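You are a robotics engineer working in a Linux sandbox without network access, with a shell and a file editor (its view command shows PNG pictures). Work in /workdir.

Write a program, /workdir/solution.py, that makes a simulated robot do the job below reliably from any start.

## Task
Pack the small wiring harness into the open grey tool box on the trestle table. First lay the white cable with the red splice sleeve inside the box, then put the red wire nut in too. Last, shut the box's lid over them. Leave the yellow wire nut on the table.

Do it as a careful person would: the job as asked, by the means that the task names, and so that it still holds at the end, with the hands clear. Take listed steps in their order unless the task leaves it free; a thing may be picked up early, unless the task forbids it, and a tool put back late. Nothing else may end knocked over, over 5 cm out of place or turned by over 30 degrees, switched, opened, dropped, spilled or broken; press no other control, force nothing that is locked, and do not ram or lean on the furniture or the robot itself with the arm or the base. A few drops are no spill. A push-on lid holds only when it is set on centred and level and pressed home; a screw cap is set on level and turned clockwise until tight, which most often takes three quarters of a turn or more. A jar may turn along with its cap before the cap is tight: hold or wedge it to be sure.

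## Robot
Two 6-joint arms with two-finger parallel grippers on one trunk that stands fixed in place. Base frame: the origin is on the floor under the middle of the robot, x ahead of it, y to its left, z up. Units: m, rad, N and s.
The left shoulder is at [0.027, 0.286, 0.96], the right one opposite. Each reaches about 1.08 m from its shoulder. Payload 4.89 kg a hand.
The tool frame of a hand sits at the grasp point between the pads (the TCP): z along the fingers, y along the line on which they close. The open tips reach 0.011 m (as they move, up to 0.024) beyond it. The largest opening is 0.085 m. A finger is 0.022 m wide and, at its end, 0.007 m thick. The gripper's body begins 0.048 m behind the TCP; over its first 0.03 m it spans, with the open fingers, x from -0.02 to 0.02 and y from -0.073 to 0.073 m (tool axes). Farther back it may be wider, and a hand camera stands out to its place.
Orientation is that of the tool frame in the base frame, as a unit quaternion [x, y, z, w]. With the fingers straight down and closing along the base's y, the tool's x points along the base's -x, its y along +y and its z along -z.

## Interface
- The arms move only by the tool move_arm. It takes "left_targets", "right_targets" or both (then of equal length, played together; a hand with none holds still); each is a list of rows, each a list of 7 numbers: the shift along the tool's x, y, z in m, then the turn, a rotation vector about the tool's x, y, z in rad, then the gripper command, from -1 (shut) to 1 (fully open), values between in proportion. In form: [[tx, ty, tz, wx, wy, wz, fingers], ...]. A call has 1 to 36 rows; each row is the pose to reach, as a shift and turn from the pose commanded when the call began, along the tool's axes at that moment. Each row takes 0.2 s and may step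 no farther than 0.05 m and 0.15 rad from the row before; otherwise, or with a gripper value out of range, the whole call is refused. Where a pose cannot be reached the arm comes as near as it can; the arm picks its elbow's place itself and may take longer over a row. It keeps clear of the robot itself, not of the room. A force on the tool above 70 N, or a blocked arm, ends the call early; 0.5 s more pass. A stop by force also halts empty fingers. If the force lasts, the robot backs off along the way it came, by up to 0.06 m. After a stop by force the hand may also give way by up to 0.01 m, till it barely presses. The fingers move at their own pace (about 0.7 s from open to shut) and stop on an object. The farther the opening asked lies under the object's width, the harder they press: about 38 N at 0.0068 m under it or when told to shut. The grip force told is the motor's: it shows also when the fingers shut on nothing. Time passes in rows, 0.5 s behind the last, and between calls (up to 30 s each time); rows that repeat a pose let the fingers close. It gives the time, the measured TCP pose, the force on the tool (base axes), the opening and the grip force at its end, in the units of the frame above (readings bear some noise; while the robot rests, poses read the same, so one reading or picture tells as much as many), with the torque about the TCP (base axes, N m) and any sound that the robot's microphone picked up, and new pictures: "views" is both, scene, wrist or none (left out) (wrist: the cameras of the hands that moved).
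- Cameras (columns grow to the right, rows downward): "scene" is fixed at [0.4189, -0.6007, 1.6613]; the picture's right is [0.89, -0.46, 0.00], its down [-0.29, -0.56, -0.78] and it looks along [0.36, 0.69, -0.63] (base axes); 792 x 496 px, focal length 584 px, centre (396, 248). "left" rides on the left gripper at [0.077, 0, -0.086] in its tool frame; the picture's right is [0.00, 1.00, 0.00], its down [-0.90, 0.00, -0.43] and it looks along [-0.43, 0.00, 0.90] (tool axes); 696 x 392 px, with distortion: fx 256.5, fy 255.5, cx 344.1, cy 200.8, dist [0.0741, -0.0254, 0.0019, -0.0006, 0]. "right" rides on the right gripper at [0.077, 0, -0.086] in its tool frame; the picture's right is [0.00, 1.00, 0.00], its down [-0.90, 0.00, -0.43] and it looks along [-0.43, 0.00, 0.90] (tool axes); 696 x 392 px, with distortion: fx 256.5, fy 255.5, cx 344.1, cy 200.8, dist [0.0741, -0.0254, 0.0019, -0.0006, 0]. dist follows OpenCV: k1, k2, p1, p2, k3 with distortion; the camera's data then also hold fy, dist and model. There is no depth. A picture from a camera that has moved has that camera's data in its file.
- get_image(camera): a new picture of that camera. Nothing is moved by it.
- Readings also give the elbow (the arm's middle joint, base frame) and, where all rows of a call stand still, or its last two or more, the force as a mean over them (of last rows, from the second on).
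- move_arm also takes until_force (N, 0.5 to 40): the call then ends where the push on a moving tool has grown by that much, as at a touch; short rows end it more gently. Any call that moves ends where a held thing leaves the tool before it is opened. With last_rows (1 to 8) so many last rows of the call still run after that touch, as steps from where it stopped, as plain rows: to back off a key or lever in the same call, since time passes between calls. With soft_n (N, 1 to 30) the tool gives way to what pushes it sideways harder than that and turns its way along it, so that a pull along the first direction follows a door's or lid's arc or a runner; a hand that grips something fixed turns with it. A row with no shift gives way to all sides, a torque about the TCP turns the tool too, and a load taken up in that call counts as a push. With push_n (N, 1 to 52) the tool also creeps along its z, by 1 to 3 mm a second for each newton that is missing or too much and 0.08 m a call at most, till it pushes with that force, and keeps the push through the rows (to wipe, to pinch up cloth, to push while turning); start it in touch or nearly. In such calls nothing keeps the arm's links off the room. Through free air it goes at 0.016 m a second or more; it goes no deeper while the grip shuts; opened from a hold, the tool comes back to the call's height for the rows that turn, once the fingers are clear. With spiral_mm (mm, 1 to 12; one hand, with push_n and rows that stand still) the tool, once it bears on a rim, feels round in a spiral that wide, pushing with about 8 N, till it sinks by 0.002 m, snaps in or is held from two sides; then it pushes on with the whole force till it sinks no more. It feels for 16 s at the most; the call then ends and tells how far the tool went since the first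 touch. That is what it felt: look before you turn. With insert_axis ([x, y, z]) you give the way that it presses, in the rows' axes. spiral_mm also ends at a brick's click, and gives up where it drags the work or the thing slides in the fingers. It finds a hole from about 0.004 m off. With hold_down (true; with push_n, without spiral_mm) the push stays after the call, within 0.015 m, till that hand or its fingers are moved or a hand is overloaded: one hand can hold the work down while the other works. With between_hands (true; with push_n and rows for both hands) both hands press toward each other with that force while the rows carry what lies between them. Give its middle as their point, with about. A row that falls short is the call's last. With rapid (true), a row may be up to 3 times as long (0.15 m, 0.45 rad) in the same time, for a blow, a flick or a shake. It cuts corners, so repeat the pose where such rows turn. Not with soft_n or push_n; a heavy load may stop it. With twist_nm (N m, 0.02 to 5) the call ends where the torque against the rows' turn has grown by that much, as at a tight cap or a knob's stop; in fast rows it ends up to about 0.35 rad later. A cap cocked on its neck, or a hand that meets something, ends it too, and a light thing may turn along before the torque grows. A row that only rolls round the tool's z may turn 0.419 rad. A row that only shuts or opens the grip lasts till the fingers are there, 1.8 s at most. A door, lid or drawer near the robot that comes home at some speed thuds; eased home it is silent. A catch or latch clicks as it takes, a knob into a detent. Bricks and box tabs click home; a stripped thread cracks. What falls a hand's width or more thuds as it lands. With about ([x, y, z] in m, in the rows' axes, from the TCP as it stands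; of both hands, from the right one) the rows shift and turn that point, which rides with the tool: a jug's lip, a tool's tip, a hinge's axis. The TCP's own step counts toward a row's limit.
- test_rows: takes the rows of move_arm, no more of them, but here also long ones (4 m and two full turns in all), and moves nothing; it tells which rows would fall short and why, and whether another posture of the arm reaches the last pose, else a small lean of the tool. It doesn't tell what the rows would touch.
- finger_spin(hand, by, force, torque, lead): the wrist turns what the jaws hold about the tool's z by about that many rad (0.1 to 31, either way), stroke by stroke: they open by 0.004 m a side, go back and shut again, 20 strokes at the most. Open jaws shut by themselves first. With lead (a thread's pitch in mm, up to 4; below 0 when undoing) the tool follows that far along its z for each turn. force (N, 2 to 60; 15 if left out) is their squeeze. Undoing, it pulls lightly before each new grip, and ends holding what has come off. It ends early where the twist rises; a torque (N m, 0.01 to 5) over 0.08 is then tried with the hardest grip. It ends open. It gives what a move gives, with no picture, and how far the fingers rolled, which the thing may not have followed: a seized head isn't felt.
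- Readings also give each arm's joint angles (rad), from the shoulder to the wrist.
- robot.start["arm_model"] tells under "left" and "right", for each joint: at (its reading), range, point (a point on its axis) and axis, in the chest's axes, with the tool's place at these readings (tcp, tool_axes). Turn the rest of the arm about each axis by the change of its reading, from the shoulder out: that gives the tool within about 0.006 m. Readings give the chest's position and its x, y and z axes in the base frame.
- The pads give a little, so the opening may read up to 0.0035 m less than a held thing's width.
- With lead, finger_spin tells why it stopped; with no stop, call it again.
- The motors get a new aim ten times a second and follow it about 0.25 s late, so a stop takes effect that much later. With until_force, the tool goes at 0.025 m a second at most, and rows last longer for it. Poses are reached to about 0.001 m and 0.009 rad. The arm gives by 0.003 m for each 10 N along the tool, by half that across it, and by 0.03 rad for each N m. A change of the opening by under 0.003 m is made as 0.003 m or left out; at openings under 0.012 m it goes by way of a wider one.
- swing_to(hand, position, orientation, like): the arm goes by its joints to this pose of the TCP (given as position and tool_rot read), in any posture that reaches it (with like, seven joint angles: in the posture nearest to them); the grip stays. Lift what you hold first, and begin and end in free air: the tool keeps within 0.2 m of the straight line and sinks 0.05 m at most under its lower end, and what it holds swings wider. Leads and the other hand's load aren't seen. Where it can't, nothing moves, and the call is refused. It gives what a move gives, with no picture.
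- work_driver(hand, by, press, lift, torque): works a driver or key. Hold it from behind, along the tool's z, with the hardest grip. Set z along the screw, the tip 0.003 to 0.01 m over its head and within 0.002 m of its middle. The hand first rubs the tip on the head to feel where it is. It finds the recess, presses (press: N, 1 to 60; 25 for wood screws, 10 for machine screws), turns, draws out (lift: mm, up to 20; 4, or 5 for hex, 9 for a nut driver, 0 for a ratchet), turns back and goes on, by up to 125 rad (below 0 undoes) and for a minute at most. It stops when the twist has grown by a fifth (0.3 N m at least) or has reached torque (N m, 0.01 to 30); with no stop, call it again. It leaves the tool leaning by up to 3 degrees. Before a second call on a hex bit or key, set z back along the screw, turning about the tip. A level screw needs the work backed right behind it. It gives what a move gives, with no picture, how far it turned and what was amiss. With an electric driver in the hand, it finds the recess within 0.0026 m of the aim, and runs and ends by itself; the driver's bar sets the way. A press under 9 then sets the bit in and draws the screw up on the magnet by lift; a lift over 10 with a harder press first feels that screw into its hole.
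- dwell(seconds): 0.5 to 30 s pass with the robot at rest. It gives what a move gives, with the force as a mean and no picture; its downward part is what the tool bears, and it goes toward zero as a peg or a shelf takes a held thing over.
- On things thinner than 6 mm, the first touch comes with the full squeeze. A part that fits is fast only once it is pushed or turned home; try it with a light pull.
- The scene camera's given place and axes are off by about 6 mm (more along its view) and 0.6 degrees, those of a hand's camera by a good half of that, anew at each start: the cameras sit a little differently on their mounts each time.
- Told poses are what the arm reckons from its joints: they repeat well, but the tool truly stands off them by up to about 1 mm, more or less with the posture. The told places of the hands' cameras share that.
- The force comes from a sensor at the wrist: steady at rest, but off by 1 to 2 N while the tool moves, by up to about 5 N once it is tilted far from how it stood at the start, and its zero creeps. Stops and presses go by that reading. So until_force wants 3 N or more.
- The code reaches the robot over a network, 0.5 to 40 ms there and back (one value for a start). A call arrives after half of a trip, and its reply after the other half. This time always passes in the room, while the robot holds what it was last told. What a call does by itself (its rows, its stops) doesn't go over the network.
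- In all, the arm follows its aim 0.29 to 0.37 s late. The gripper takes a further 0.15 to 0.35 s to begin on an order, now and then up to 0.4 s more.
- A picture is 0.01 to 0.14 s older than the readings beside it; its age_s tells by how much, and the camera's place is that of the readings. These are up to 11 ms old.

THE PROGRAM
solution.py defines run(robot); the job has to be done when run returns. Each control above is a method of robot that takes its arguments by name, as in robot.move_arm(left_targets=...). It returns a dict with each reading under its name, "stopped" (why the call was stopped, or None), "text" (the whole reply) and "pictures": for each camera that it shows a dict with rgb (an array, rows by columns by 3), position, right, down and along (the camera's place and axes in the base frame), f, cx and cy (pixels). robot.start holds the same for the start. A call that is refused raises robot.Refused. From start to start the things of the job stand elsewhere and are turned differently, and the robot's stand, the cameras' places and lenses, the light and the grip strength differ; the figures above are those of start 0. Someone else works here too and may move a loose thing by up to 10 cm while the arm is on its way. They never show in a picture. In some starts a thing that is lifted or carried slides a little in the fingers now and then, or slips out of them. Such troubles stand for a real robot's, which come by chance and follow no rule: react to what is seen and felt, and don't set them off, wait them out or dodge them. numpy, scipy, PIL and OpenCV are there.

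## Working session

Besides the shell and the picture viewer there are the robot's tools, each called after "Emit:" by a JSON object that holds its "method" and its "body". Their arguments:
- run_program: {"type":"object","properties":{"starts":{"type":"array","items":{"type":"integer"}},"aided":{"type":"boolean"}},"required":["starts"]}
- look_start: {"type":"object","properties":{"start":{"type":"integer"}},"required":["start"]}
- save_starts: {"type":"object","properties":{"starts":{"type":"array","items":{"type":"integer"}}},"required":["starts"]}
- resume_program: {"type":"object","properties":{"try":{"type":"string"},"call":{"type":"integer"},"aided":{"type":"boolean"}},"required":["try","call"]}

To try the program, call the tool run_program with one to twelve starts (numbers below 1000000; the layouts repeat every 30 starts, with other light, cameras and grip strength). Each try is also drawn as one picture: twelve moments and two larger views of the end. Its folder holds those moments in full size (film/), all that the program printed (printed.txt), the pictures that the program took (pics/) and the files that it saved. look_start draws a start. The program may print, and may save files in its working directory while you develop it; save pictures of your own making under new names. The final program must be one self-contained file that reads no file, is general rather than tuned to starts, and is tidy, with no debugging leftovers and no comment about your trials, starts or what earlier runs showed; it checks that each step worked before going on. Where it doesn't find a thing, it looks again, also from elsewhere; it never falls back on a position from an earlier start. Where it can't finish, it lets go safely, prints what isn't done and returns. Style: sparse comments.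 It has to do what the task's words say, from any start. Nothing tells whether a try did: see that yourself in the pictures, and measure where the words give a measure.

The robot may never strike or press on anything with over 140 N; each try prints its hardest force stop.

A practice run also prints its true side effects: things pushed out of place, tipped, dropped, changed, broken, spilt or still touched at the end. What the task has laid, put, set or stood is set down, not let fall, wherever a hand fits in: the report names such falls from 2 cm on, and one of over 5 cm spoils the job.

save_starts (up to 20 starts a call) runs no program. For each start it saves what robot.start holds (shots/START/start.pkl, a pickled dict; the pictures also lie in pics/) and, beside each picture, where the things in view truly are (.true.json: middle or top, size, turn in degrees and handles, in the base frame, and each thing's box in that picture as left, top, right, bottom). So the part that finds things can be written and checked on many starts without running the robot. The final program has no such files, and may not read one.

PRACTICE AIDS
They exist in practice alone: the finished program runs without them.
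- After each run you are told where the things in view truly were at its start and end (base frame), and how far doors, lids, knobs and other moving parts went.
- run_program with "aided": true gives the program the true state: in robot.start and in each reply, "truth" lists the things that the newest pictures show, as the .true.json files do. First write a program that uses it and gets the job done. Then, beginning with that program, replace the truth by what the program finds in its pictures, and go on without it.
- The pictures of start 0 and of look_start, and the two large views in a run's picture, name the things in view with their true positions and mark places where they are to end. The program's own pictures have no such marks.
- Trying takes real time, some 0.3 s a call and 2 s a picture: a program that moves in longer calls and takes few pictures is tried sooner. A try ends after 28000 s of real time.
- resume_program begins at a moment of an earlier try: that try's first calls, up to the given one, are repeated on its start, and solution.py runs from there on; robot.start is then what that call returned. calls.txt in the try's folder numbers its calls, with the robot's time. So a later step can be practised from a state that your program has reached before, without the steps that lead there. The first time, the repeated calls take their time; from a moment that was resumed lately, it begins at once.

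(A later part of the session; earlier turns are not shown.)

```bash
cd /workdir && sed -n 420,860p solution.py
```

```text
        return np.stack([(distance - radii).min(-1) for distance in distances], -1)

    def clearance(self, arm, p, R, hand):
        return np.where(arm.reaches(p, R), self.leeway(arm, p, R, hand).min(-1), -1)

    def route(self, arm, goal, hand, margin=0.02):
        """The shortest clear path to a pose that is found by way of up to three other poses."""
        start = (arm.p, arm.R)
        ends = [self.leeway(arm, *pose, hand) - 0.003 for pose in (start, goal)]

        def clear(poses):
            p, R = arm.trace(poses, 0.012)
            gone, left = (np.linalg.norm(p - pose[0], axis=1, keepdims=True) for pose in (start, goal))
            needed = np.minimum(margin, np.minimum(ends[0] + 0.2 * gone, ends[1] + 0.2 * left))
            return (self.leeway(arm, p, R, hand) > needed).all() and (arm.reaches(p, R) | (gone[:, 0] < 0.04)).all()

        def length(poses):
            places = np.array([pose[0] for pose in poses])
            return np.linalg.norm(np.diff(places, axis=0) * [1, 1, 2], axis=1).sum()

        if clear([start, goal]):
            return [goal]
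        for count, spread in ((1, 0.08), (2, 0.1), (2, 0.2), (3, 0.25)):
            paths = []
            for _ in range(250):
                p, R = arm.between(start, goal, np.sort(np.clip(self.random.uniform(-0.3, 1.3, count), 0, 1)))
                offsets = self.random.normal(0, spread, (count, 3)) * [1, 1, 0.6]
                offsets[:, 2] = np.abs(offsets[:, 2])
                paths.append([start, *zip(p + offsets, R), goal])
            for path in sorted(paths, key=length):
                p, R = (np.array(part) for part in zip(*path[1:-1]))
                if (self.clearance(arm, p, R, hand) > margin).all() and clear(path):
                    return path[1:]
        return None

    def viewpoints(self, arm, target, hand, higher=0.0):
        """Poses from which the hand's camera looks down on a target, the best first."""
        height, slant, bearing, roll, raised = grid(
            higher + np.array([0.31, 0.35, 0.41]), np.radians([0, 10, 20, 30, 42]), np.radians(np.arange(0, 360, 45)),
            np.radians(np.arange(0, 360, 20)), np.radians([0, 12]))
        eye = np.r_[target[:2], TABLE] + height[:, None] * (UP + np.tan(slant)[:, None] * heading(bearing))
        R = frame(target - eye, heading(roll)) @ turn(np.outer(CAMERA_PITCH - raised, [0, 1, 0]))
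        p = eye - R @ CAMERA
        fit = arm.sprawl(p, R) < SIDEWAYS
        for shift in STEREO:
            keep = np.flatnonzero(fit)
            fit[keep] = self.clearance(arm, p[keep] + shift, R[keep], hand) > 0.02
        sight = eye[:, None] + np.linspace(0, 0.9, 30)[:, None] * (target - eye)[:, None]
        fit &= self.box.distance(sight).min(1) > 0.004
        effort = np.abs(arm.solve(p, R)[0][:, 5] - arm.solve(arm.p, arm.R)[0][5])
        cost = 2 * slant + 4 * height + 0.06 * effort + 0.5 * np.arccos(-R[:, 2, 2])
        return [(p[i], R[i]) for i in np.argsort(cost) if fit[i]]

    @staticmethod
    def above(p, R):
        """Where the hand, drawn back along its fingers from a low pose, has cleared the clutter."""
        return p + R[..., 2] * ((TABLE + CLUTTER + 0.05 - p[..., 2]) / R[..., 2, 2])[..., None]

    def room(self, arm, p, R, hand, tops=(), shares=(0, 0.03, 0.07, 0.14, 0.25, 0.45, 0.7, 1)):
        """Clearance on the way down to low poses: to the box, the table and columns under the points `tops`."""
        way = p + np.array(shares)[:, None, None] * (self.above(p, R) - p)
        centres, radii = arm.balls(way, np.broadcast_to(R, (len(way), *R.shape)), hand)
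        large = radii > 0.0125
        room = np.minimum(self.box.distance(centres), np.where(large, centres[..., 2] - TABLE, 1)) - radii
        if len(tops):
            columns = np.concatenate([tops - drop * UP for drop in np.arange(0, CLUTTER, 0.004)])
            columns = np.unique(np.round(columns[columns[:, 2] > TABLE] / 0.0015), axis=0) * 0.0015
            near = spatial.cKDTree(columns).query(centres, distance_upper_bound=0.08)[0] - radii
            room = np.minimum(room, np.where(large & (near > 0), 0.6 * near, near))
        return room.min((0, 2))

    def overreach(self, arm, p, R):
        """The cost of standing out farther to a side, on the way to low poses, than an upright hand would."""
        needed = np.maximum(SIDEWAYS, np.abs(p[:, 1]) + 0.21)
        return 0.6 * np.maximum(arm.sprawl(self.above(p, R), R) - needed, 0)

    def rate_grasps(self, arm, target, choices):
        """Costs, room and poses for rows of yaw, pitch, tilt and the shifts along the pads and between them."""
        item, long = target.item, target.item.half_length > 0
        yaw, pitch, tilt, aside, offset = choices.T
        R = frame(-UP, heading(yaw)) @ turn(np.outer(pitch, [0, 1, 0])) @ turn(np.outer(tilt, [1, 0, 0]))
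        waist = np.r_[target.centre[:2], target.ground + min(target.height / 2, 0.01)]
        p = waist + aside[:, None] * R[..., 0] + offset[:, None] * R[..., 1]
        p = p + R[..., 2] * ((target.ground + 0.001 + lowest_tip(R, item.opening) - p[:, 2]) / R[:, 2, 2])[:, None]
        # A short item whose middle is not well between the pads is squeezed out of them.
        cover = np.where(long, 1, np.minimum(0.01 - np.abs(aside), tip_reach(0) - dot(waist - p, R[..., 2])))
        fit = (cover > 0) & arm.reaches(p, R) & arm.reaches(self.above(p, R), R)
        room = np.full(len(p), -1.0)
        room[fit] = self.room(arm, p[fit], R[fit], hand_balls(item.opening), target.clutter)
        cost = (0.012 * np.abs(pitch) + 0.02 * (1 + len(self.tried)) * np.abs(tilt)
                + 0.003 * ((aside / item.aside) ** 2 + (offset / 0.003) ** 2 + np.sin(yaw - target.bearing) ** 2)
                + cramped(room, 0.012) + 1.5 * cramped(cover, 0.007) + self.overreach(arm, p, R)
                + 0.0004 * np.abs(arm.solve(p, R)[0][:, 5]))
        for tip in self.tried:
            cost += 0.005 * np.exp(-((finger_tips(p, R, item.opening) - tip) ** 2).sum(-1) / 0.008 ** 2).sum(-1)
        return cost, room, p, R

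    def grasps(self, arm, target):
        """Grasps along the fingers, from a grid that is then refined: (cost, position, orientation), the best first."""
        item, long = target.item, target.item.half_length > 0
        choices = np.column_stack(grid(
            target.bearing + np.radians(np.arange(0, 360, 180 if long else 15)),
            np.radians([0, -10, 10, -20, 20, -30, 30, -42, 42]),
            np.radians([0, -10, 10, -20, 20] if target.standing else [0]), [0, -item.aside, item.aside], [0]))
        cost, room, p, R = self.rate_grasps(arm, target, choices)
        spread = np.array([0.1 * (not long), 0.07, 0.05 * target.standing, 0.4 * item.aside, 0.0015])
        for share in (1, 0.6, 0.3):
            more = self.random.normal(np.repeat(choices[np.argsort(cost)[:20]], 15, 0), share * spread)
            choices = np.vstack([choices, more])
            cost, room, p, R = map(np.concatenate, zip((cost, room, p, R), self.rate_grasps(arm, target, more)))
        return [(cost[i], p[i], R[i]) for i in np.argsort(cost) if room[i] > -0.004]

    def free(self, target, points):
        """Level distance from points to the box and to what stands around a target."""
        clutter = target.clutter[self.box.distance(target.clutter) > 0.015]
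        level = np.linalg.norm((points[..., None, :] - clutter)[..., :2], axis=-1)
        return np.minimum(self.box.distance(points), level.min(-1, initial=0.1))

    def way_out(self, target, hold):
        """The level shift that takes a gripped item out from under whatever may overhang it."""
        (p, R), ways = hold.grasp, heading(np.radians(np.arange(0, 360, 20)))
        shifts = np.vstack([np.zeros(3), 0.008 * ways, 0.016 * ways])
        turns, hand = np.broadcast_to(R, (len(shifts), 3, 3)), hand_balls(0.018)
        room = np.min([self.room(hold.arm, p + share * shifts, turns, hand, target.clutter) for share in (0.5, 1)], 0)
        cost = (cramped(room, 0.006) + 0.5 * cramped(self.free(target, target.centre + shifts), 0.028)
                + 0.05 * np.linalg.norm(shifts, axis=1))
        return shifts[np.where(hold.arm.reaches(p + shifts, turns), cost, 9).argmin()]

    def rakes(self, arm, target):
        """Strokes on which the shut fingers draw an item out into the open: (start, end, orientation), the best first."""
        clutter = target.clutter[self.box.distance(target.clutter) > 0.015]
        long = target.item.half_length > 0
        ways = heading(target.bearing + np.radians([90, 270] if long else np.arange(0, 360, 45)))
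        gains = self.free(target, target.centre + 0.05 * ways) - self.free(target, target.centre)
        way, lean, pitch, roll, behind, along = grid(
            np.flatnonzero(gains > 0.01), np.radians([0, 15, 25, 35, 45]), np.radians([0, -20, 20]),
            np.radians(np.arange(0, 360, 45)), [0.022, 0.016, 0.011], [0, -0.07, 0.07] if long else [0])
        away = ways[way]
        fingers = np.tan(pitch)[:, None] * np.cross(UP, away) - np.tan(lean)[:, None] * away - UP
        R = frame(fingers, heading(target.bearing + roll))
        tip = target.centre + np.outer(along, target.axis) - behind[:, None] * away
        start = tip - tip_reach(0) * R[..., 2]
        start[:, 2] = target.ground + 0.002 + lowest_tip(R, 0)
        end = start + (behind[:, None] + 0.04) * away
        hook = behind - 0.011 * np.abs(dot(R[..., 0], away)) - 0.007 * np.abs(dot(R[..., 1], away))
        fit = (hook > 0.003) & (self.box.holds(tip) == self.box.holds(target.centre))
        fit &= arm.reaches(start, R) & arm.reaches(end, R) & arm.reaches(self.above(start, R), R)
        room = np.full(len(R), -1.0)
        room[fit] = np.min([self.room(arm, p[fit], R[fit], hand_balls(0), clutter) for p in (start, end)], 0)
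        cost = (0.015 * lean + 0.01 * np.abs(pitch) + 0.1 * np.abs(along) - gains[way]
                + cramped(room, 0.005) + cramped(hook, 0.012) + 0.3 * self.overreach(arm, start, R))
        return [(start[i], end[i], R[i]) for i in np.argsort(cost) if room[i] > -0.006]

    def seats(self, arm, target, grasp, hand, site):
        """Poses that set a held item down on one of a site's spots, the cheapest first."""
        item, (spots, tops) = target.item, site
        square = self.box.pose[2] - target.bearing
        swings = np.add.outer([0, 180], [0, -15, 15, -30, 30]).ravel() if item.half_length else np.arange(0, 360, 30)
        spot, swing, roll, pitch = grid(
            np.arange(len(spots)), square + np.radians(swings), np.radians([0, -9, 9, -18, 18]),
            np.radians([0] if item.half_length else [0, -12, 12, -24, 24]))
        centre = spots[spot] + item.mark * UP
        turns = turn(np.outer(swing, UP)) @ turn(np.outer(roll, target.axis) + np.outer(pitch, np.cross(UP, target.axis)))
        # The jaws square the item to themselves, so it is upright when they close along a level line.
        closing = grasp[1][:, 1]
        level = turn(np.cross(closing, unit(closing * [1, 1, 0])))
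        p, R = centre + turns @ level @ (grasp[0] - target.centre), turns @ level @ grasp[1]
        p[:, 2] = np.maximum(p[:, 2], spots[spot, 2] + 0.002 + lowest_tip(R, item.opening))
        effort = np.abs(arm.solve(p, R)[0][:, 5] - arm.solve(*grasp)[0][5])
        cost = 0.0006 * effort + 0.025 * np.hypot(roll, pitch) + 0.004 * np.linalg.norm(p - grasp[0], axis=1)
        keep = np.flatnonzero(arm.reaches(p, R) & arm.reaches(self.above(p, R), R) & (R[:, 2, 2] < -0.7))
        rough = self.room(arm, p[keep], R[keep], hand[hand[:, 3] > 0.011], tops, shares=[0])
        keep = keep[np.argsort(cost[keep] + cramped(rough, 0.025))[:400]]
        room = self.room(arm, p[keep], R[keep], hand, tops)
        cost[keep] += cramped(room, 0.025)
        best = sorted(keep[room > 0.003], key=cost.item)
        return [Seat(cost[i], arm, p[i], R[i], centre[i], turns[i] @ target.axis) for i in best]

    def handling(self, arm, target, site):
        """The grasp that is best together with its seat, or None."""
        item, best, leans = target.item, None, []
        line = item.line(target.centre, target.axis)
        for cost, p, R in self.grasps(arm, target):
            if len(leans) >= (9 if item.half_length else 4) or best and best.cost < cost + 0.003:
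                break
            if all(np.linalg.norm(R[2] - lean) > 0.15 for lean in leans):
                leans.append(R[2])
                load = np.column_stack([(line - p) @ R, np.full(len(line), 0.012)])
                hand = np.vstack([hand_balls(item.opening), load])
                seats = self.seats(arm, target, (p, R), hand, site)
                if seats and (not best or cost + seats[0].cost < best.cost):
                    best = Hold(cost + seats[0].cost, arm, (p, R), hand)
        return best

    def lid_sweeps(self, arm):
        """Paths on which the shut fingers tip the lid from behind and follow it down: (cost, poses), the best first."""
        box, hand = self.box, hand_balls(0)
        along, first, last, roll = grid(
            np.arange(-0.15, 0.151, 0.05), np.radians([0, 8, 16, 22, 28, 34, 40]), np.radians([0, 15]),
            np.radians(np.arange(0, 360, 15)))
        room, poses = np.ones(len(along)), []
        for angle, behind in [(Box.OPEN, 0.025)] + [(angle, 0) for angle in np.linspace(Box.OPEN, np.radians(10), 14)]:
            _, out, normal = (box.axes @ box.lid_axes(angle)).T
            corner = box.on_lid(np.outer(along, [1, 0, 0]) + [0, Box.LID_REACH, Box.LID_DEPTH + behind], angle)
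            lean = last + (first - last) * np.clip((angle - 0.2) / 1.2, 0, 1)
            z = unit(np.tan(lean)[:, None] * unit((corner - arm.base) * [1, 1, 0]) - UP)
            inward = np.where((z @ normal > 0)[:, None], z, -out)
            tip = corner + 0.027 * inward + 0.01 * unit(normal - (inward @ normal)[:, None] * inward)
            p, R = tip - tip_reach(0) * z, frame(z, heading(roll))
            centres, radii = arm.balls(p, R, hand)
            near = np.minimum(box.lid_distance(centres, angle), box.body_distance(centres)) - radii
            room = np.minimum(room, np.where(arm.reaches(p, R), near[:, radii > 0.016].min(1), -1))
            poses.append((p, R))
        entry = poses[0][0] - 0.08 * poses[0][1][..., 2], poses[0][1]
        seat = poses[-1][0] - 0.06 * UP, poses[-1][1]
        rolls = np.array([arm.solve(*pose)[0][:, 5] for pose in [entry] + poses])
        fit = (room > 0.004) & (self.clearance(arm, *entry, hand) > 0.008) & arm.reaches(*seat)
        fit &= (np.abs(np.diff(rolls, axis=0)) < 1).all(0)
        cost = 0.1 * np.abs(along) + 0.01 * first + 0.04 * last + 0.001 * np.abs(rolls[0]) - np.minimum(room, 0.02)
        return [(cost[i], [(p[i], R[i]) for p, R in [entry] + poses]) for i in np.argsort(cost) if fit[i]]


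def box_outline(spacing):
    """Points on the box's edges in its own frame, and the edges' directions there."""
    edges, on_lid = [], []
    for x, y, z in ((Box.LENGTH, Box.WIDTH, Box.HEIGHT), (Box.LENGTH - 0.003, Box.WIDTH - 0.003, 0.002)):
        edges += [((0.015 - x, s * y, z), (x - 0.015, s * y, z)) for s in (-1, 1)]
        edges += [((s * x, 0.015 - y, z), (s * x, y - 0.015, z)) for s in (-1, 1)]
    top = np.array([Box.LENGTH, Box.LID_REACH, Box.LID_DEPTH]) - 0.003
    for x, r, d in ((Box.LENGTH + 0.001, Box.LID_REACH, 0), top):
        on_lid += [((0.02 - x, r, d), (x - 0.02, r, d))]
        on_lid += [((s * x, 0.02, d), (s * x, r - 0.02, d)) for s in (-1, 1)]
    edges += list(Box.HINGE + np.array(on_lid) @ Box.lid_axes(Box.OPEN).T)
    points, directions = [], []
    for a, b in np.array(edges):
        count = int(np.linalg.norm(b - a) / spacing) + 1
        points.append(np.linspace(a, b, count))
        directions.append(np.tile(unit(b - a), (count, 1)))
    return np.concatenate(points), np.concatenate(directions)


def edge_support(view, points, directions, sigma):
    """From 0 to 1: how well the picture shows an edge along each direction at each point."""
    pixels = view.project(points)
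    along = unit(view.project(points + 0.002 * directions) - pixels)
    maps = pixels.reshape(-1, pixels.shape[-2], 2).astype(np.float32)
    products = cv2.remap(view.edges(sigma), maps, None, cv2.INTER_LINEAR)
    xx, xy, yy = np.moveaxis(products.reshape(*pixels.shape[:-1], 3), -1, 0)
    c, s = along[..., 0], along[..., 1]
    lengthwise = np.sqrt(np.maximum(c * c * xx + 2 * c * s * xy + s * s * yy, 0))
    strength = np.maximum(np.sqrt(np.maximum(xx + yy - lengthwise ** 2, 0)) - 2 * lengthwise, 0)
    return strength / (strength + 0.04)


def box_score(views, box, poses, sigma):
    """Support for the visible edges of both the body and the lid, at several poses near the box's own."""
    points, directions = box_outline(0.01)
    parts = np.column_stack([points[:, 2] <= Box.HEIGHT, points[:, 2] > Box.HEIGHT])
    turns = np.swapaxes(turn(np.outer(poses[:, 2], UP)), 1, 2)
    origins = np.column_stack([poses[:, :2], np.full(len(poses), TABLE)])[:, None]
    totals, counts = np.full((len(poses), 2), 1.0), 10.0
    for view in views:
        seen = view.sees(box.world(points)) & ~box.hides(box.world(points), view.eye)
        if seen.any():
            totals += edge_support(view, origins + points[seen] @ turns, directions[seen] @ turns, sigma) @ parts[seen]
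            counts = counts + parts[seen].sum(0)
    return np.sqrt((totals / counts).prod(1))


def fit_box(views, box):
    """Move the box's outline onto the edges in the pictures; returns it with its score."""
    steps = np.column_stack(grid(*[(0, -1, 1)] * 3)) * [1, 1, 5]
    for size, sigma in ((0.008, 3.0), (0.004, 2.0), (0.002, 1.0), (0.0007, 1.0)):
        for _ in range(6):
            poses = box.pose + size * steps
            scores = box_score(views, box, poses, sigma)
            box = Box(*poses[scores.argmax()])
            if scores.argmax() == 0:
                break
    return box, float(scores.max())


def mean_fit(views, box):
    """Average the fits to single pictures, so that the cameras' errors cancel."""
    box = fit_box(views, box)[0]
    points = box.world(box_outline(0.01)[0])
    poses, weights = [], []
    for view in views:
        own, score = fit_box([view], box)
        poses.append(own.pose if own.apart(box) < 0.025 else box.pose)
        weights.append(1 + (score * (view.sees(points) & ~box.hides(points, view.eye)).sum()) ** 2)
    return Box(*np.average(poses, 0, weights))


def search_box(views, middle=(0.8, 0), span=(0.48, 0.78), cell=0.01, pad=32):
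    """Try the outline of the rim and the lid all over a region, then fit the best places."""
    xs, ys = (np.arange(m - s - pad * cell, m + s + pad * cell, cell) for m, s in zip(middle, span))
    points, directions = box_outline(0.02)
    high_and_level = (points[:, 2] > 0.05) & (np.abs(directions[:, 2]) < 0.1)
    points, directions = points[high_and_level], directions[high_and_level]
    levels = np.round(points[:, 2] / 0.005).astype(int)
    fine = np.stack(np.meshgrid(*[np.arange(2 * len(a)) * cell / 2 + a[0] - cell / 4 for a in (xs, ys)], indexing="ij"), -1)
    maps = {}
    for level, bearing in itertools.product(set(levels), range(18)):
        places = np.dstack([fine, np.full(fine.shape[:2], TABLE + 0.005 * level)])
        support = 0
        for view in views:
            seen = edge_support(view, places, heading(np.radians(10 * bearing)), 2.0) * view.sees(places)
            support = support + seen.reshape(len(xs), 2, len(ys), 2).max((1, 3))
        maps[level, bearing] = support.astype(np.float32)
    yaws = np.radians(np.arange(0, 360, 3))
    scores = np.zeros((len(yaws), len(xs) - 2 * pad, len(ys) - 2 * pad), np.float32)
    for score, yaw in zip(scores, yaws):
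        axes = turn([0, 0, yaw])
        for point, direction, level in zip(points @ axes.T, directions @ axes.T, levels):
            i, j = np.round(point[:2] / cell).astype(int) + pad
            bearing = round(np.degrees(np.arctan2(direction[1], direction[0])) / 10) % 18
            score += maps[level, bearing][i:i + score.shape[0], j:j + score.shape[1]]
    peaks = np.argwhere(scores == ndimage.maximum_filter(scores, 5, mode=("wrap", "nearest", "nearest")))
    peaks = peaks[np.argsort(-scores[tuple(peaks.T)])[:15]]
    fits = [fit_box(views, Box(xs[i + pad], ys[j + pad], yaws[k])) for k, i, j in peaks]
    return sorted(fits, key=lambda fit: -fit[1])


def redness(log):
    return log[..., 0] - log[..., 1] - 0.7 * np.abs(log[..., 1] - log[..., 2])


def yellowness(log):
    return log[..., 1] - log[..., 2] - 0.2 - np.maximum(np.abs(log[..., 0] - log[..., 1] - 0.3) - 0.1, 0)


def red_near(view, points, reach):
    """Whether a picture shows red within some distance of each point."""
    offsets = np.column_stack(grid(*[np.linspace(-reach, reach, 5)] * 2)) @ view.axes[:2]
    return (redness(view.colours(points[:, None] + offsets)) > 0.38).any(1)


class Patch:
    """A connected patch of one colour in a picture."""

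    def __init__(self, view, pixels, peak):
        self.view, self.pixels, self.peak = view, pixels, peak
        self.middle = pixels.mean(0)
        self.ray = view.ray(self.middle)

    def place(self, z):
        return self.view.at_height(self.middle, z)

    def area(self, z):
        """The area that it turns to the camera if it lies at this height."""
        return len(self.pixels) * self.view.scale(self.place(z)) ** 2 * (self.ray @ self.view.axes[2])

    def shape(self, z):
        """Its long axis, length and width on a level plane."""
        spreads, axes = np.linalg.eigh(np.cov(self.view.at_height(self.pixels, z)[:, :2].T))
        width, length = np.sqrt(12 * np.maximum(spreads, 0))
        return np.r_[axes[:, 1], 0], length, width

    def alone(self, z, on_wood):
        """The share of its outline that borders on a plain ground."""
        reach = max(2.0, 0.004 / self.view.scale(self.place(z)))
        spokes = heading(np.linspace(0, 2 * np.pi, 24, endpoint=False))[:, :2]
        rim = self.pixels[(self.pixels @ spokes.T).argmax(0)]
        ring = self.view.index(rim + (reach + 1) * spokes)
        around, own = self.view.log[ring], np.median(self.view.log[self.view.index(self.pixels)], 0)
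        wood = np.clip((around[:, 1] - own[1]) / 0.35, 0, 1) * (around[:, 0] > around[:, 2] + 0.03) if on_wood else 1
        return (self.view.clear[ring] * (redness(around) < 0.25) * wood).mean()

    def white_end(self, z):
        """How much whiter than its sides a line is that goes on from one of its ends."""
        axis = self.shape(z)[0]
        ways = heading(np.arctan2(axis[1], axis[0]) + np.radians(np.add.outer([0, 180], [-8, -4, 0, 4, 8]).ravel()))
        lines = self.place(z) + np.linspace(0.038, 0.078, 10)[:, None, None] * ways
        middle, left, right = (self.view.colours(lines + d * np.cross(UP, ways))[..., 2] for d in (0, 0.01, -0.01))
        return np.median(middle - np.maximum(left, right), 0).max()


def patches(view, measure=redness):
    value = measure(view.log)
    labels, _ = ndimage.label(value > 0.38, np.ones((3, 3)))
    found = []
    for number, window in enumerate(ndimage.find_objects(labels), 1):
        inside = labels[window] == number
        if inside.sum() >= 5 and value[window][inside].max() > 0.52:
            pixels = (np.argwhere(inside) + [window[0].start, window[1].start])[:, ::-1].astype(float)
            patch = Patch(view, pixels, float(value[window][inside].max()))
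            if patch.ray[2] < -0.25 and view.clear[view.index(patch.middle)]:
                found.append(patch)
    return found


def within(value, low, high, slack):
    """1 inside a range, fading to 0 at `slack` outside it."""
    return float(np.clip(1 - max(low - value, value - high, 0) / slack, 0, 1))


class Item:
    """A thing to pack. Its red mark shows `mark` above what it lies on.

    It may be gripped `aside` from its middle; `gaps` are the openings that hold it.
    """

    mark, opening = 0.007, 0.036

    @classmethod
    def line(cls, centre, axis):
        return centre + np.arange(-cls.half_length, cls.half_length + 0.001, 0.01)[:, None] * axis

    @classmethod
    def fits(cls, gap):
        return cls.gaps[0] < gap < cls.gaps[1]


class Cable(Item):
    name, half_length, aside, gaps = "the cable", 0.08, 0.02, (0.004, 0.02)

    @staticmethod
    def rate(patch, z, on_wood):
        _, length, width = patch.shape(z)
        return (within(length, 0.044, 0.056, 0.03) * within(width, 0.013, 0.023, 0.008)
                * within(patch.white_end(z), 0.28, 9, 0.2) * within(patch.peak, 0.8, 9, 0.4))


class Nut(Item):
    name, half_length, aside, gaps = "the red wire nut", 0.0, 0.003, (0.004, 0.03)

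    @staticmethod
    def rate(patch, z, on_wood):
        """On its side it shows larger, like the end of a red handle: then it must lie quite free."""
        (_, length, width), area, alone = patch.shape(z), patch.area(z), patch.alone(z, on_wood)
        upright = within(area, 1.2e-4, 3.6e-4, 1.2e-4) * within(width, 0.008, 0.018, 0.005) * within(alone, 0.75, 1, 0.6)
        lying = within(area, 2.4e-4, 5.6e-4, 1.2e-4) * within(width, 0.008, 0.025, 0.005) * within(alone, 0.92, 1, 0.17)
        return max(upright, lying) * within(length, 0, 0.038, 0.012) * within(patch.peak, 0.8, 9, 0.4)


Sighting = namedtuple("Sighting", "rating place patch")


def sightings(item, view, box):
    """The patches of a picture that may be the item."""
```

```bash
cd /workdir && sed -n 860,1300p solution.py
```

```text
    """The patches of a picture that may be the item."""
    found = []
    for patch in patches(view):
        inside = box.holds(patch.place(TABLE + 0.013))
        z = TABLE + item.mark + Box.FLOOR * inside
        rating = item.rate(patch, z, not inside)
        if rating > 0.05:
            found.append(Sighting(rating, patch.place(z), patch))
    return found


def best_near(item, view, box, point, reach):
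    """The likeliest sighting whose line of sight passes near a point, or None."""
    def miss(sighting):
        return np.linalg.norm(np.cross(point - view.eye, sighting.patch.ray)) / reach

    near = [sighting for sighting in sightings(item, view, box) if sighting.rating > 0.2 and miss(sighting) < 1]
    return max(near, key=lambda sighting: sighting.rating / (1 + miss(sighting)), default=None)


def triangulate(marks, height=None):
    """The point that the patches show, the camera's shift on its mount, and the worst miss."""
    across = [np.eye(3) - np.outer(patch.ray, patch.ray) for patch in marks]
    rows = np.array([a @ np.hstack([np.eye(3), -patch.view.axes.T]) for a, patch in zip(across, marks)])
    sides = np.array([a @ patch.view.eye for a, patch in zip(across, marks)])
    trust = np.array([0, 0, 0.3 if height else 0, 0.15, 0.15, 0.15])
    prior = trust * [0, 0, height or 0, 0, 0, 0]
    fit = np.linalg.lstsq(np.vstack([*rows, np.diag(trust)]), np.r_[sides.ravel(), prior], rcond=None)[0]
    return fit[:3], fit[3:], np.linalg.norm(rows @ fit - sides, axis=1).max()


class Target:
    """An item as measured from close by, with the outlines of what stands around it."""

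    def __init__(self, item, marks, box):
        self.item = item
        self.centre, self.mount, self.miss = triangulate(marks)
        self.ground = TABLE + Box.FLOOR * box.holds(self.centre)
        if abs(self.centre[2] - self.ground) < 0.024:
            self.centre, self.mount, _ = triangulate(marks, self.ground + item.mark)
        else:
            self.ground = self.centre[2] - item.mark
        self.axis = marks[0].shape(self.centre[2])[0]
        self.bearing = np.arctan2(self.axis[1], self.axis[0])
        self.standing = np.median([patch.area(self.centre[2]) for patch in marks]) < 3.4e-4
        self.height = 0.026 if self.standing else 0.015
        self.clutter = np.zeros((0, 3))

    def offset(self, points):
        """Level vectors from the item's middle line."""
        d = (points - self.centre) * [1, 1, 0]
        along = np.clip(d @ self.axis, -self.item.half_length, self.item.half_length)
        return d - along[..., None] * self.axis

    def shows_in(self, view):
        """Whether the item's red is still where it was measured."""
        top = np.r_[self.centre[:2], self.ground + self.height - 0.006]
        along = np.array([-0.15, 0.15]) * self.item.half_length
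        return red_near(view, top + np.outer(along, self.axis), 0.006).all()

    def survey(self, views):
        shift = self.mount @ views[0].axes
        points = relief(views, self.centre)
        red, points = red_near(views[0], points, 0.004), points + shift
        heights = points[:, 2] - self.ground
        own = (np.linalg.norm(self.offset(points), axis=1) < 0.012 + 0.006 * red) & (heights < self.height + 0.004)
        points = points[~own & (heights > 0.008)]
        long = spatial.cKDTree(points[:, :2]).query_ball_point(points[:, :2], 0.018, return_length=True) >= 24
        edges = points[long | (points[:, 2] > self.ground + 0.016)]
        edges[:, 2] = np.maximum(edges[:, 2], self.ground + 0.035)
        # Seen from the item, what lies just beyond an edge is taken to be solid too.
        tops = [edges + depth * unit(self.offset(edges)) for depth in (0, 0.006, 0.012)]
        for patch in patches(views[0], yellowness):
            if 0.4e-4 < patch.area(self.centre[2]) < 5e-4:
                rim = patch.place(TABLE + 0.012) + shift + 0.018 * heading(np.linspace(0, 2 * np.pi, 24))
                tops.append(rim + 0.02 * UP)
        self.clutter = np.concatenate(tops)


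class Job:
    def __init__(self, robot):
        self.robot, self.plan = robot, Planner()
        self.arms = [Arm(robot, name) for name in ("left", "right")]
        self.seen = {Cable: [], Nut: []}  # picture by picture, the rated places where an item may be
        self.views = deque(maxlen=30)
        self.homes = {}  # where each item was first found, and the pictures taken until then
        self.packed = np.zeros((0, 3))  # points over what lies in the box
        self.scene_error = np.zeros(3)
        self.vacated = self.held = None

    def look(self, arm=None):
        camera = arm.name if arm else "scene"
        view = View(self.robot.get_image(camera=camera)["pictures"][camera], arm)
        if not arm:
            view.eye -= self.scene_error
        if self.plan.box:
            self.note(view)
        return view

    def note(self, view):
        self.views.append(view)
        for item, seen in self.seen.items():
            seen.append([(rating, place) for rating, place, _ in sightings(item, view, self.plan.box)
                         if min(np.linalg.norm((place - arm.base)[:2]) for arm in self.arms) < 1.12])

    def go(self, arm, goals, hand):
        """Move to the first of the poses to which there is a clear path; returns that pose, or None."""
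        for goal in goals[:8]:
            path = self.plan.route(arm, goal, hand)
            if path:
                stopped = arm.move(*path)
                return None if stopped or np.linalg.norm(arm.p - goal[0]) > 0.01 else goal
        return None

    def park(self, arm):
        rest = np.array([0.35, 0.38 * arm.side, 1.28]), frame(-UP, [-1, 0, 0])
        if np.linalg.norm(arm.p - rest[0]) > 0.02:
            self.go(arm, [rest], hand_balls(arm.gap))

    def use(self, arm):
        self.park(self.arms[arm is self.arms[0]])

    def nearest_arms(self, place):
        return self.arms if place[1] > -0.15 else self.arms[::-1]

    def find_box(self):
        """Look from high above with each camera both ways up, from new places as long as the box is in doubt."""
        views = [View(self.robot.start["pictures"][arm.name], arm) for arm in self.arms]
        for x, y, slant in ((0.58, 0.2, 0.36), (0.66, 0.3, 0.3), (0.45, 0.15, 0.5)):
            for way, arm in itertools.product((-1, 1), self.arms):
                R = frame([slant, 0, -1], [way, 0, 0]) @ turn([0, CAMERA_PITCH, 0])
                arm.move((np.array([x, y * arm.side, 1.34]) - R @ CAMERA, R))
                views.append(self.look(arm))
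            scene = self.look()
            fits = search_box(views[-4:] + [scene])
            box, score = fits[0]
            if score > max([0.24] + [rival for other, rival in fits if box.apart(other) > 0.07]) + 0.03:
                self.plan.box = box = mean_fit(views[-4:], box)
                shown = [fit for fit, _ in search_box([scene], box.origin[:2], (0.05, 0.05)) if fit.apart(box) < 0.07]
                self.scene_error = (shown + [box])[0].origin - box.origin
                for view in views + [scene]:
                    self.note(view)
                return
        raise Failed("the tool box was not found")

    def box_moved(self, arm):
        """Look whether the box still stands where it did, and follow it if not."""
        views, known = [self.look(arm), self.look()], self.plan.box
        nearby = known.pose + 0.003 * np.column_stack(grid(range(-5, 6), range(-5, 6), (-5, 0, 5)))
        stays = box_score(views, known, nearby, 1.0).max()
        for box, score in search_box(views, known.origin[:2], (0.14, 0.14)):
            if score > max(stays + 0.1, 0.27) and 0.035 < box.apart(known) < 0.25:
                self.packed = box.world(known.local(self.packed))
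                self.plan.box = box
                return True
        return False

    def look_at(self, place, used, higher):
        """Bring a hand's camera over a place, away from the eyes used before; returns the arm and its viewpoints."""
        hand = hand_balls(FULL_GAP)
        for arm in self.nearest_arms(place):
            viewpoints = self.plan.viewpoints(arm, place, hand, higher)
            fresh = [(p, R) for p, R in viewpoints
                     if all(np.linalg.norm((p + R @ CAMERA - eye)[:2]) > 0.04 for eye in used)]
            if fresh:
                self.use(arm)
                arm.opening = FULL_GAP
                if self.go(arm, fresh, hand):
                    used.append(arm.p + arm.R @ CAMERA)
                    return arm, viewpoints
        return None, []

    def measure(self, item, arm, viewpoints, first):
        """Measure a sighting from several sides; returns the target if it proves to be the item."""
        p, R, views = arm.p, arm.R, [first.patch.view]
        for shift in STEREO:
            arm.move((p + shift, R))
            views.append(self.look(arm))
        # Seen with the hand turned about, the error of the camera's mount changes sides and cancels.
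        turned = sorted(viewpoints[:600], key=lambda pose: round(max(pose[1][:, 1] @ R[:, 1], -0.4), 1))
        extra = [self.look(arm)] if self.go(arm, turned, hand_balls(FULL_GAP)) else []
        seen = list(filter(None, (best_near(item, view, self.plan.box, first.place, 0.025) for view in views + extra)))
        if len(seen) < 4:
            return None
        target = Target(item, [sighting.patch for sighting in seen], self.plan.box)
        if target.miss > 0.004 or np.mean([sighting.rating for sighting in seen]) < 0.3 or self.foreign(target):
            return None
        target.survey(views)
        return target

    def foreign(self, target):
        """Whether a red spot is part of another thing: it is not on the table, or was there before the item moved."""
        spot, rise = target.centre[None], target.ground - TABLE
        if target.item not in self.homes or any(np.linalg.norm(spot - home) < 0.035 for home, _ in self.homes.values()):
            return abs(rise) > 0.01
        before = [red_near(view, spot, 0.008)[0] for view in self.homes[target.item][1]
                  if view.sees(spot)[0] and not self.plan.box.hides(spot, view.eye)[0]]
        if rise > 0.01:
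            return any(before) or len(before) < 3
        return rise < -0.01 or sum(before) > 0.4 * len(before)

    def likely_places(self, item):
        """Places where the item seemed to be, weighted by how many pictures agree and how new they are."""
        seen = self.seen[item]
        for age, found in enumerate(reversed(seen)):
            for rating, place in found:
                support = sum(max([r for r, other in view if np.linalg.norm(other - place) < 0.035], default=0)
                              for view in seen)
                yield rating * np.sqrt(support) * 0.95 ** age, place

    def locate(self, item, hint, looks):
        """Examine the likeliest places first, then look over the table and the box from higher up."""
        sweep = [np.array([x, y, TABLE]) for x in (0.45, 0.7, 0.95) for y in (-0.4, -0.1, 0.15, 0.4)]
        sweep += list(self.plan.box.world([[-0.1, 0, 0], [0.1, 0, 0]]))
        visited, eyes = [], []
        for _ in range(looks):
            last = visited[-1] if visited else self.arms[0].p
            options = [(0.1 - 0.03 * np.linalg.norm(place - last), place, 0.17) for place in sweep]
            options += [(weight, place, 0) for weight, place in self.likely_places(item)]
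            options += [] if hint is None else [(9, hint, 0)]
            visits = [sum(np.linalg.norm((place - old)[:2]) < 0.035 for old in visited) for _, place, _ in options]
            _, place, higher = options[np.argmax([option[0] * 0.02 ** count for option, count in zip(options, visits)])]
            visited.append(place)
            arm, viewpoints = self.look_at(place, eyes, higher)
            first = arm and best_near(item, self.look(arm), self.plan.box, place, 0.045)
            target = first and not higher and self.measure(item, arm, viewpoints, first)
            if target:
                return target
        return None

    def site(self, relay):
        """The spots to set an item down on, and points over what lies around them."""
        return self.vacated if relay else (self.plan.box.floor(), self.packed)

    def choose_hold(self, target):
        """The best hold to bring an item into the box or, as a relay for the other hand, to where the last one lay."""
        for relay in (False, True) if self.vacated else (False,):
            holds = []
            for arm in self.nearest_arms(target.centre):
                if all(hold.cost > 0.025 for hold in holds):
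                    holds += filter(None, [self.plan.handling(arm, target, self.site(relay))])
            if holds:
                return min(holds, key=lambda hold: hold.cost), relay
        return None, False

    @staticmethod
    def lower(arm, p, R, force=6.0):
        """Approach a low pose with a guard on the force, the last centimetre slowly; returns why it stopped short."""
        slow = p + 0.012 * unit(arm.p - p)
        return (arm.move((slow, R), step=0.02, ease=False, until_force=force)
                or arm.move((p, R), step=0.0015, ease=False, until_force=4.0))

    def take(self, target, hold):
        """Grip the item and ease it off its place; if it is caught on something, put it back. Returns whether it came."""
        item, arm, out = target.item, hold.arm, self.plan.way_out(target, hold)
        arm.grip(0)
        level = arm.p[2]
        if item.fits(arm.gap):
            arm.shift(-0.003 * arm.R[:, 2])
            if out.any():
                arm.shift(out, step=0.003, ease=False, until_force=4.0)
            if not arm.shift(-0.04 * arm.R[:, 2], step=0.005, ease=False, until_force=4.0):
                return True
        if item.fits(arm.gap):
            arm.shift((level - arm.p[2]) / arm.R[2, 2] * arm.R[:, 2], step=0.003, ease=False, until_force=10.0)
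        arm.grip(item.opening)
        return False

    def pick(self, target, hold, watch):
        """Grasp and lift the item, watching on the way down that it stays put; returns whether it is in the hand."""
        def gone():
            return "gone" if watch and not target.shows_in(self.look(arm)) else None

        item, arm, (p, R) = target.item, hold.arm, hold.grasp
        top, near = (self.plan.above(p, R), R), (p - 0.055 * R[:, 2], R)
        self.use(arm)
        arm.opening, stopped = item.opening, "no way"
        if self.go(arm, [top], hand_balls(arm.gap)):
            stopped = arm.move(near, step=0.02, ease=False, until_force=6.0) or gone() or self.lower(arm, p, R) or gone()
            self.held = hold if not stopped and self.take(target, hold) else None
            if arm.move(top, step=0.02):
                arm.move(top, step=0.02)
        if not item.fits(arm.gap):
            self.held = None
        if stopped != "gone":
            self.plan.tried += list(finger_tips(p, R, item.opening))
        return bool(self.held)

    def rake(self, target):
        """Draw an item away from what keeps the open hand from it; returns whether there was room to."""
        for arm in self.nearest_arms(target.centre):
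            for start, end, R in self.plan.rakes(arm, target)[:3]:
                self.use(arm)
                arm.opening = 0
                if self.go(arm, [(self.plan.above(start, R), R)], hand_balls(0)):
                    self.lower(arm, start + 0.018 * UP, R)
                    arm.shift((start[2] - arm.p[2]) * UP, step=0.0015, ease=False, until_force=6.0)
                    arm.shift(end - start, step=0.003, ease=False, until_force=8.0)
                    arm.move((self.plan.above(arm.p, R), R), step=0.02)
                    self.plan.tried.clear()
                    return True
        return False

    def set_down(self, arm, item, seat):
        """Lower the held item until it bears on something, and let go at the seat's level; returns whether it did."""
        top, laid = arm.p, False
        for force in (6.0, 12.0):
            self.lower(arm, seat.p + 0.002 * seat.R[:, 2], seat.R, force)
            laid = item.fits(arm.gap) and arm.p[2] < seat.p[2] + 0.02
            if laid or not item.fits(arm.gap):
                self.held = None
                arm.grip(item.opening)
                break
        arm.move((top, seat.R), step=0.02)
        return laid

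    def place(self, target, hold, relay):
        """Carry the item to a seat and set it down; returns the seat, or None if the item slipped on the way."""
        item, arm = target.item, hold.arm
        for attempt in range(5):
            seats = self.plan.seats(arm, target, hold.grasp, hold.hand, self.site(relay))[attempt:]
            tops = [(self.plan.above(seat.p, seat.R), seat.R) for seat in seats]
            top = self.go(arm, tops, hold.hand)
            if item.fits(arm.gap) and not self.box_moved(arm) and top:
                seat = next(seat for seat, other in zip(seats, tops) if other is top)
                if self.set_down(arm, item, seat):
                    return seat
            if not (self.held and item.fits(arm.gap)):
                self.held = None
                return None
        raise Failed(item.name + " could not be set down")

    def bring(self, target, inside, watch):
        """One try at getting an item into the box; returns where to look for it next, and its seat if it was set down."""
        hold, relay = self.choose_hold(target)
        awkward = not hold or hold.cost > 0.02 and (inside or len(self.plan.tried) > 2)
        if awkward and self.rake(target) or not hold or not self.pick(target, hold, watch):
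            return target.centre, None
        self.plan.tried.clear()
        seat = self.place(target, hold, relay)
        if not seat:
            return np.r_[hold.arm.p[:2], TABLE], None
        if not (inside or relay):
            self.vacated = np.array([[*target.centre[:2], target.ground]]), target.clutter
        return seat.centre, seat

    def pack(self, item):
        hint = seat = None
        retries = 4  # for laying down anew what has fallen into the box
        for _ in range(14):
            laid = seat and self.plan.box.holds(seat.centre)
            seen = laid and best_near(item, self.look(seat.arm), self.plan.box, hint, 0.04)
            if seen and self.plan.box.holds(seen.place):
                return self.keep_clear_of(item.line(seen.place, seat.axis))
            target = self.locate(item, hint, 5 if laid else 32)
            if not target and laid:
                return self.keep_clear_of(item.line(seat.centre, seat.axis))
            if not target:
                raise Failed(item.name + " was not found")
            inside = bool(self.plan.box.holds(target.centre) and target.ground < TABLE + 0.02)
            retries -= inside
            if inside and (laid or retries < 0):
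                return self.keep_clear_of(item.line(target.centre, target.axis))
            # If it is found again at the same place, it was only hidden from the hand's camera.
            watch = hint is None or np.linalg.norm(target.centre - hint) > 0.005
            self.homes.setdefault(item, (target.centre, list(self.views)))
            hint, seat = self.bring(target, inside, watch)
            self.seen[item].clear()
        raise Failed(item.name + " could not be picked up")

    def keep_clear_of(self, points):
        self.packed = np.vstack([self.packed, points + 0.015 * UP])

    @staticmethod
    def lid_height(arm):
        """Feel for the lid under the finger tips; returns how far it stands above shut, or None."""
        shut = TABLE + Box.HINGE[2] + Box.LID_DEPTH + lowest_tip(arm.R, 0)
        if not arm.shift((shut - 0.012 - arm.p[2]) * UP, step=0.0015, ease=False, until_force=3.0):
            return None
        return arm.p[2] - shut

    def latch(self, arm):
        """Press the lid onto its catch, harder each time, until it stays down."""
        height = self.lid_height(arm)
        for force in (15.0, 28.0, 40.0, 52.0):
            if height is None:
                break
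            arm.send(np.zeros((8, 6)), push_n=force)
            arm.shift(0.02 * UP)
            height = self.lid_height(arm)
            if height is not None and height < 0.003:
                return True
        return False

    def reach_behind_lid(self):
        """Bring the shut fingers of one hand behind the lid; returns the arm and the poses of its sweep."""
        sweeps = [(cost, poses, arm) for arm in self.arms for cost, poses in self.plan.lid_sweeps(arm)[:4]]
        for _, poses, arm in sorted(sweeps, key=lambda sweep: sweep[0]):
            self.use(arm)
            arm.opening = 0
            if self.go(arm, poses[:1], hand_balls(0)):
                return arm, poses[1:]
        raise Failed("the lid is out of reach")

    def shut_lid(self):
        for _ in range(4):
            arm, poses = self.reach_behind_lid()
            if self.box_moved(arm):
                continue
            shut = (not arm.move(poses[0], step=0.02, until_force=6.0)
                    and not arm.move(*poses[1:], step=0.03, ease=False, until_force=20.0) and self.latch(arm))
            arm.shift(-0.07 * arm.R[:, 2])
            if shut:
                return
            self.park(arm)
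        raise Failed("the lid could not be shut")

    def finish(self):
        """Put back whatever is still held, and draw the hands clear."""
        if self.held:
            arm, (p, R) = self.held.arm, self.held.grasp
            self.go(arm, [(self.plan.above(p, R), R)], self.held.hand)
            top, R = arm.p, arm.R
            self.lower(arm, top + (p[2] - top[2]) / R[2, 2] * R[:, 2], R)
            arm.grip(Item.opening)
            arm.move((top, R), step=0.02)
        for arm in self.arms if self.plan.box else ():
            self.park(arm)


def run(robot):
    job = Job(robot)
    steps = [("find the tool box", job.find_box), ("lay the cable in the box", lambda: job.pack(Cable)),
             ("put the red wire nut in", lambda: job.pack(Nut)), ("shut the lid", job.shut_lid)]
    try:
        while steps:
            steps[0][1]()
            steps.pop(0)
    except (Failed, robot.Refused) as error:
        print(f"Not done: {', '.join(name for name, _ in steps)} ({error})")
    job.finish()
```

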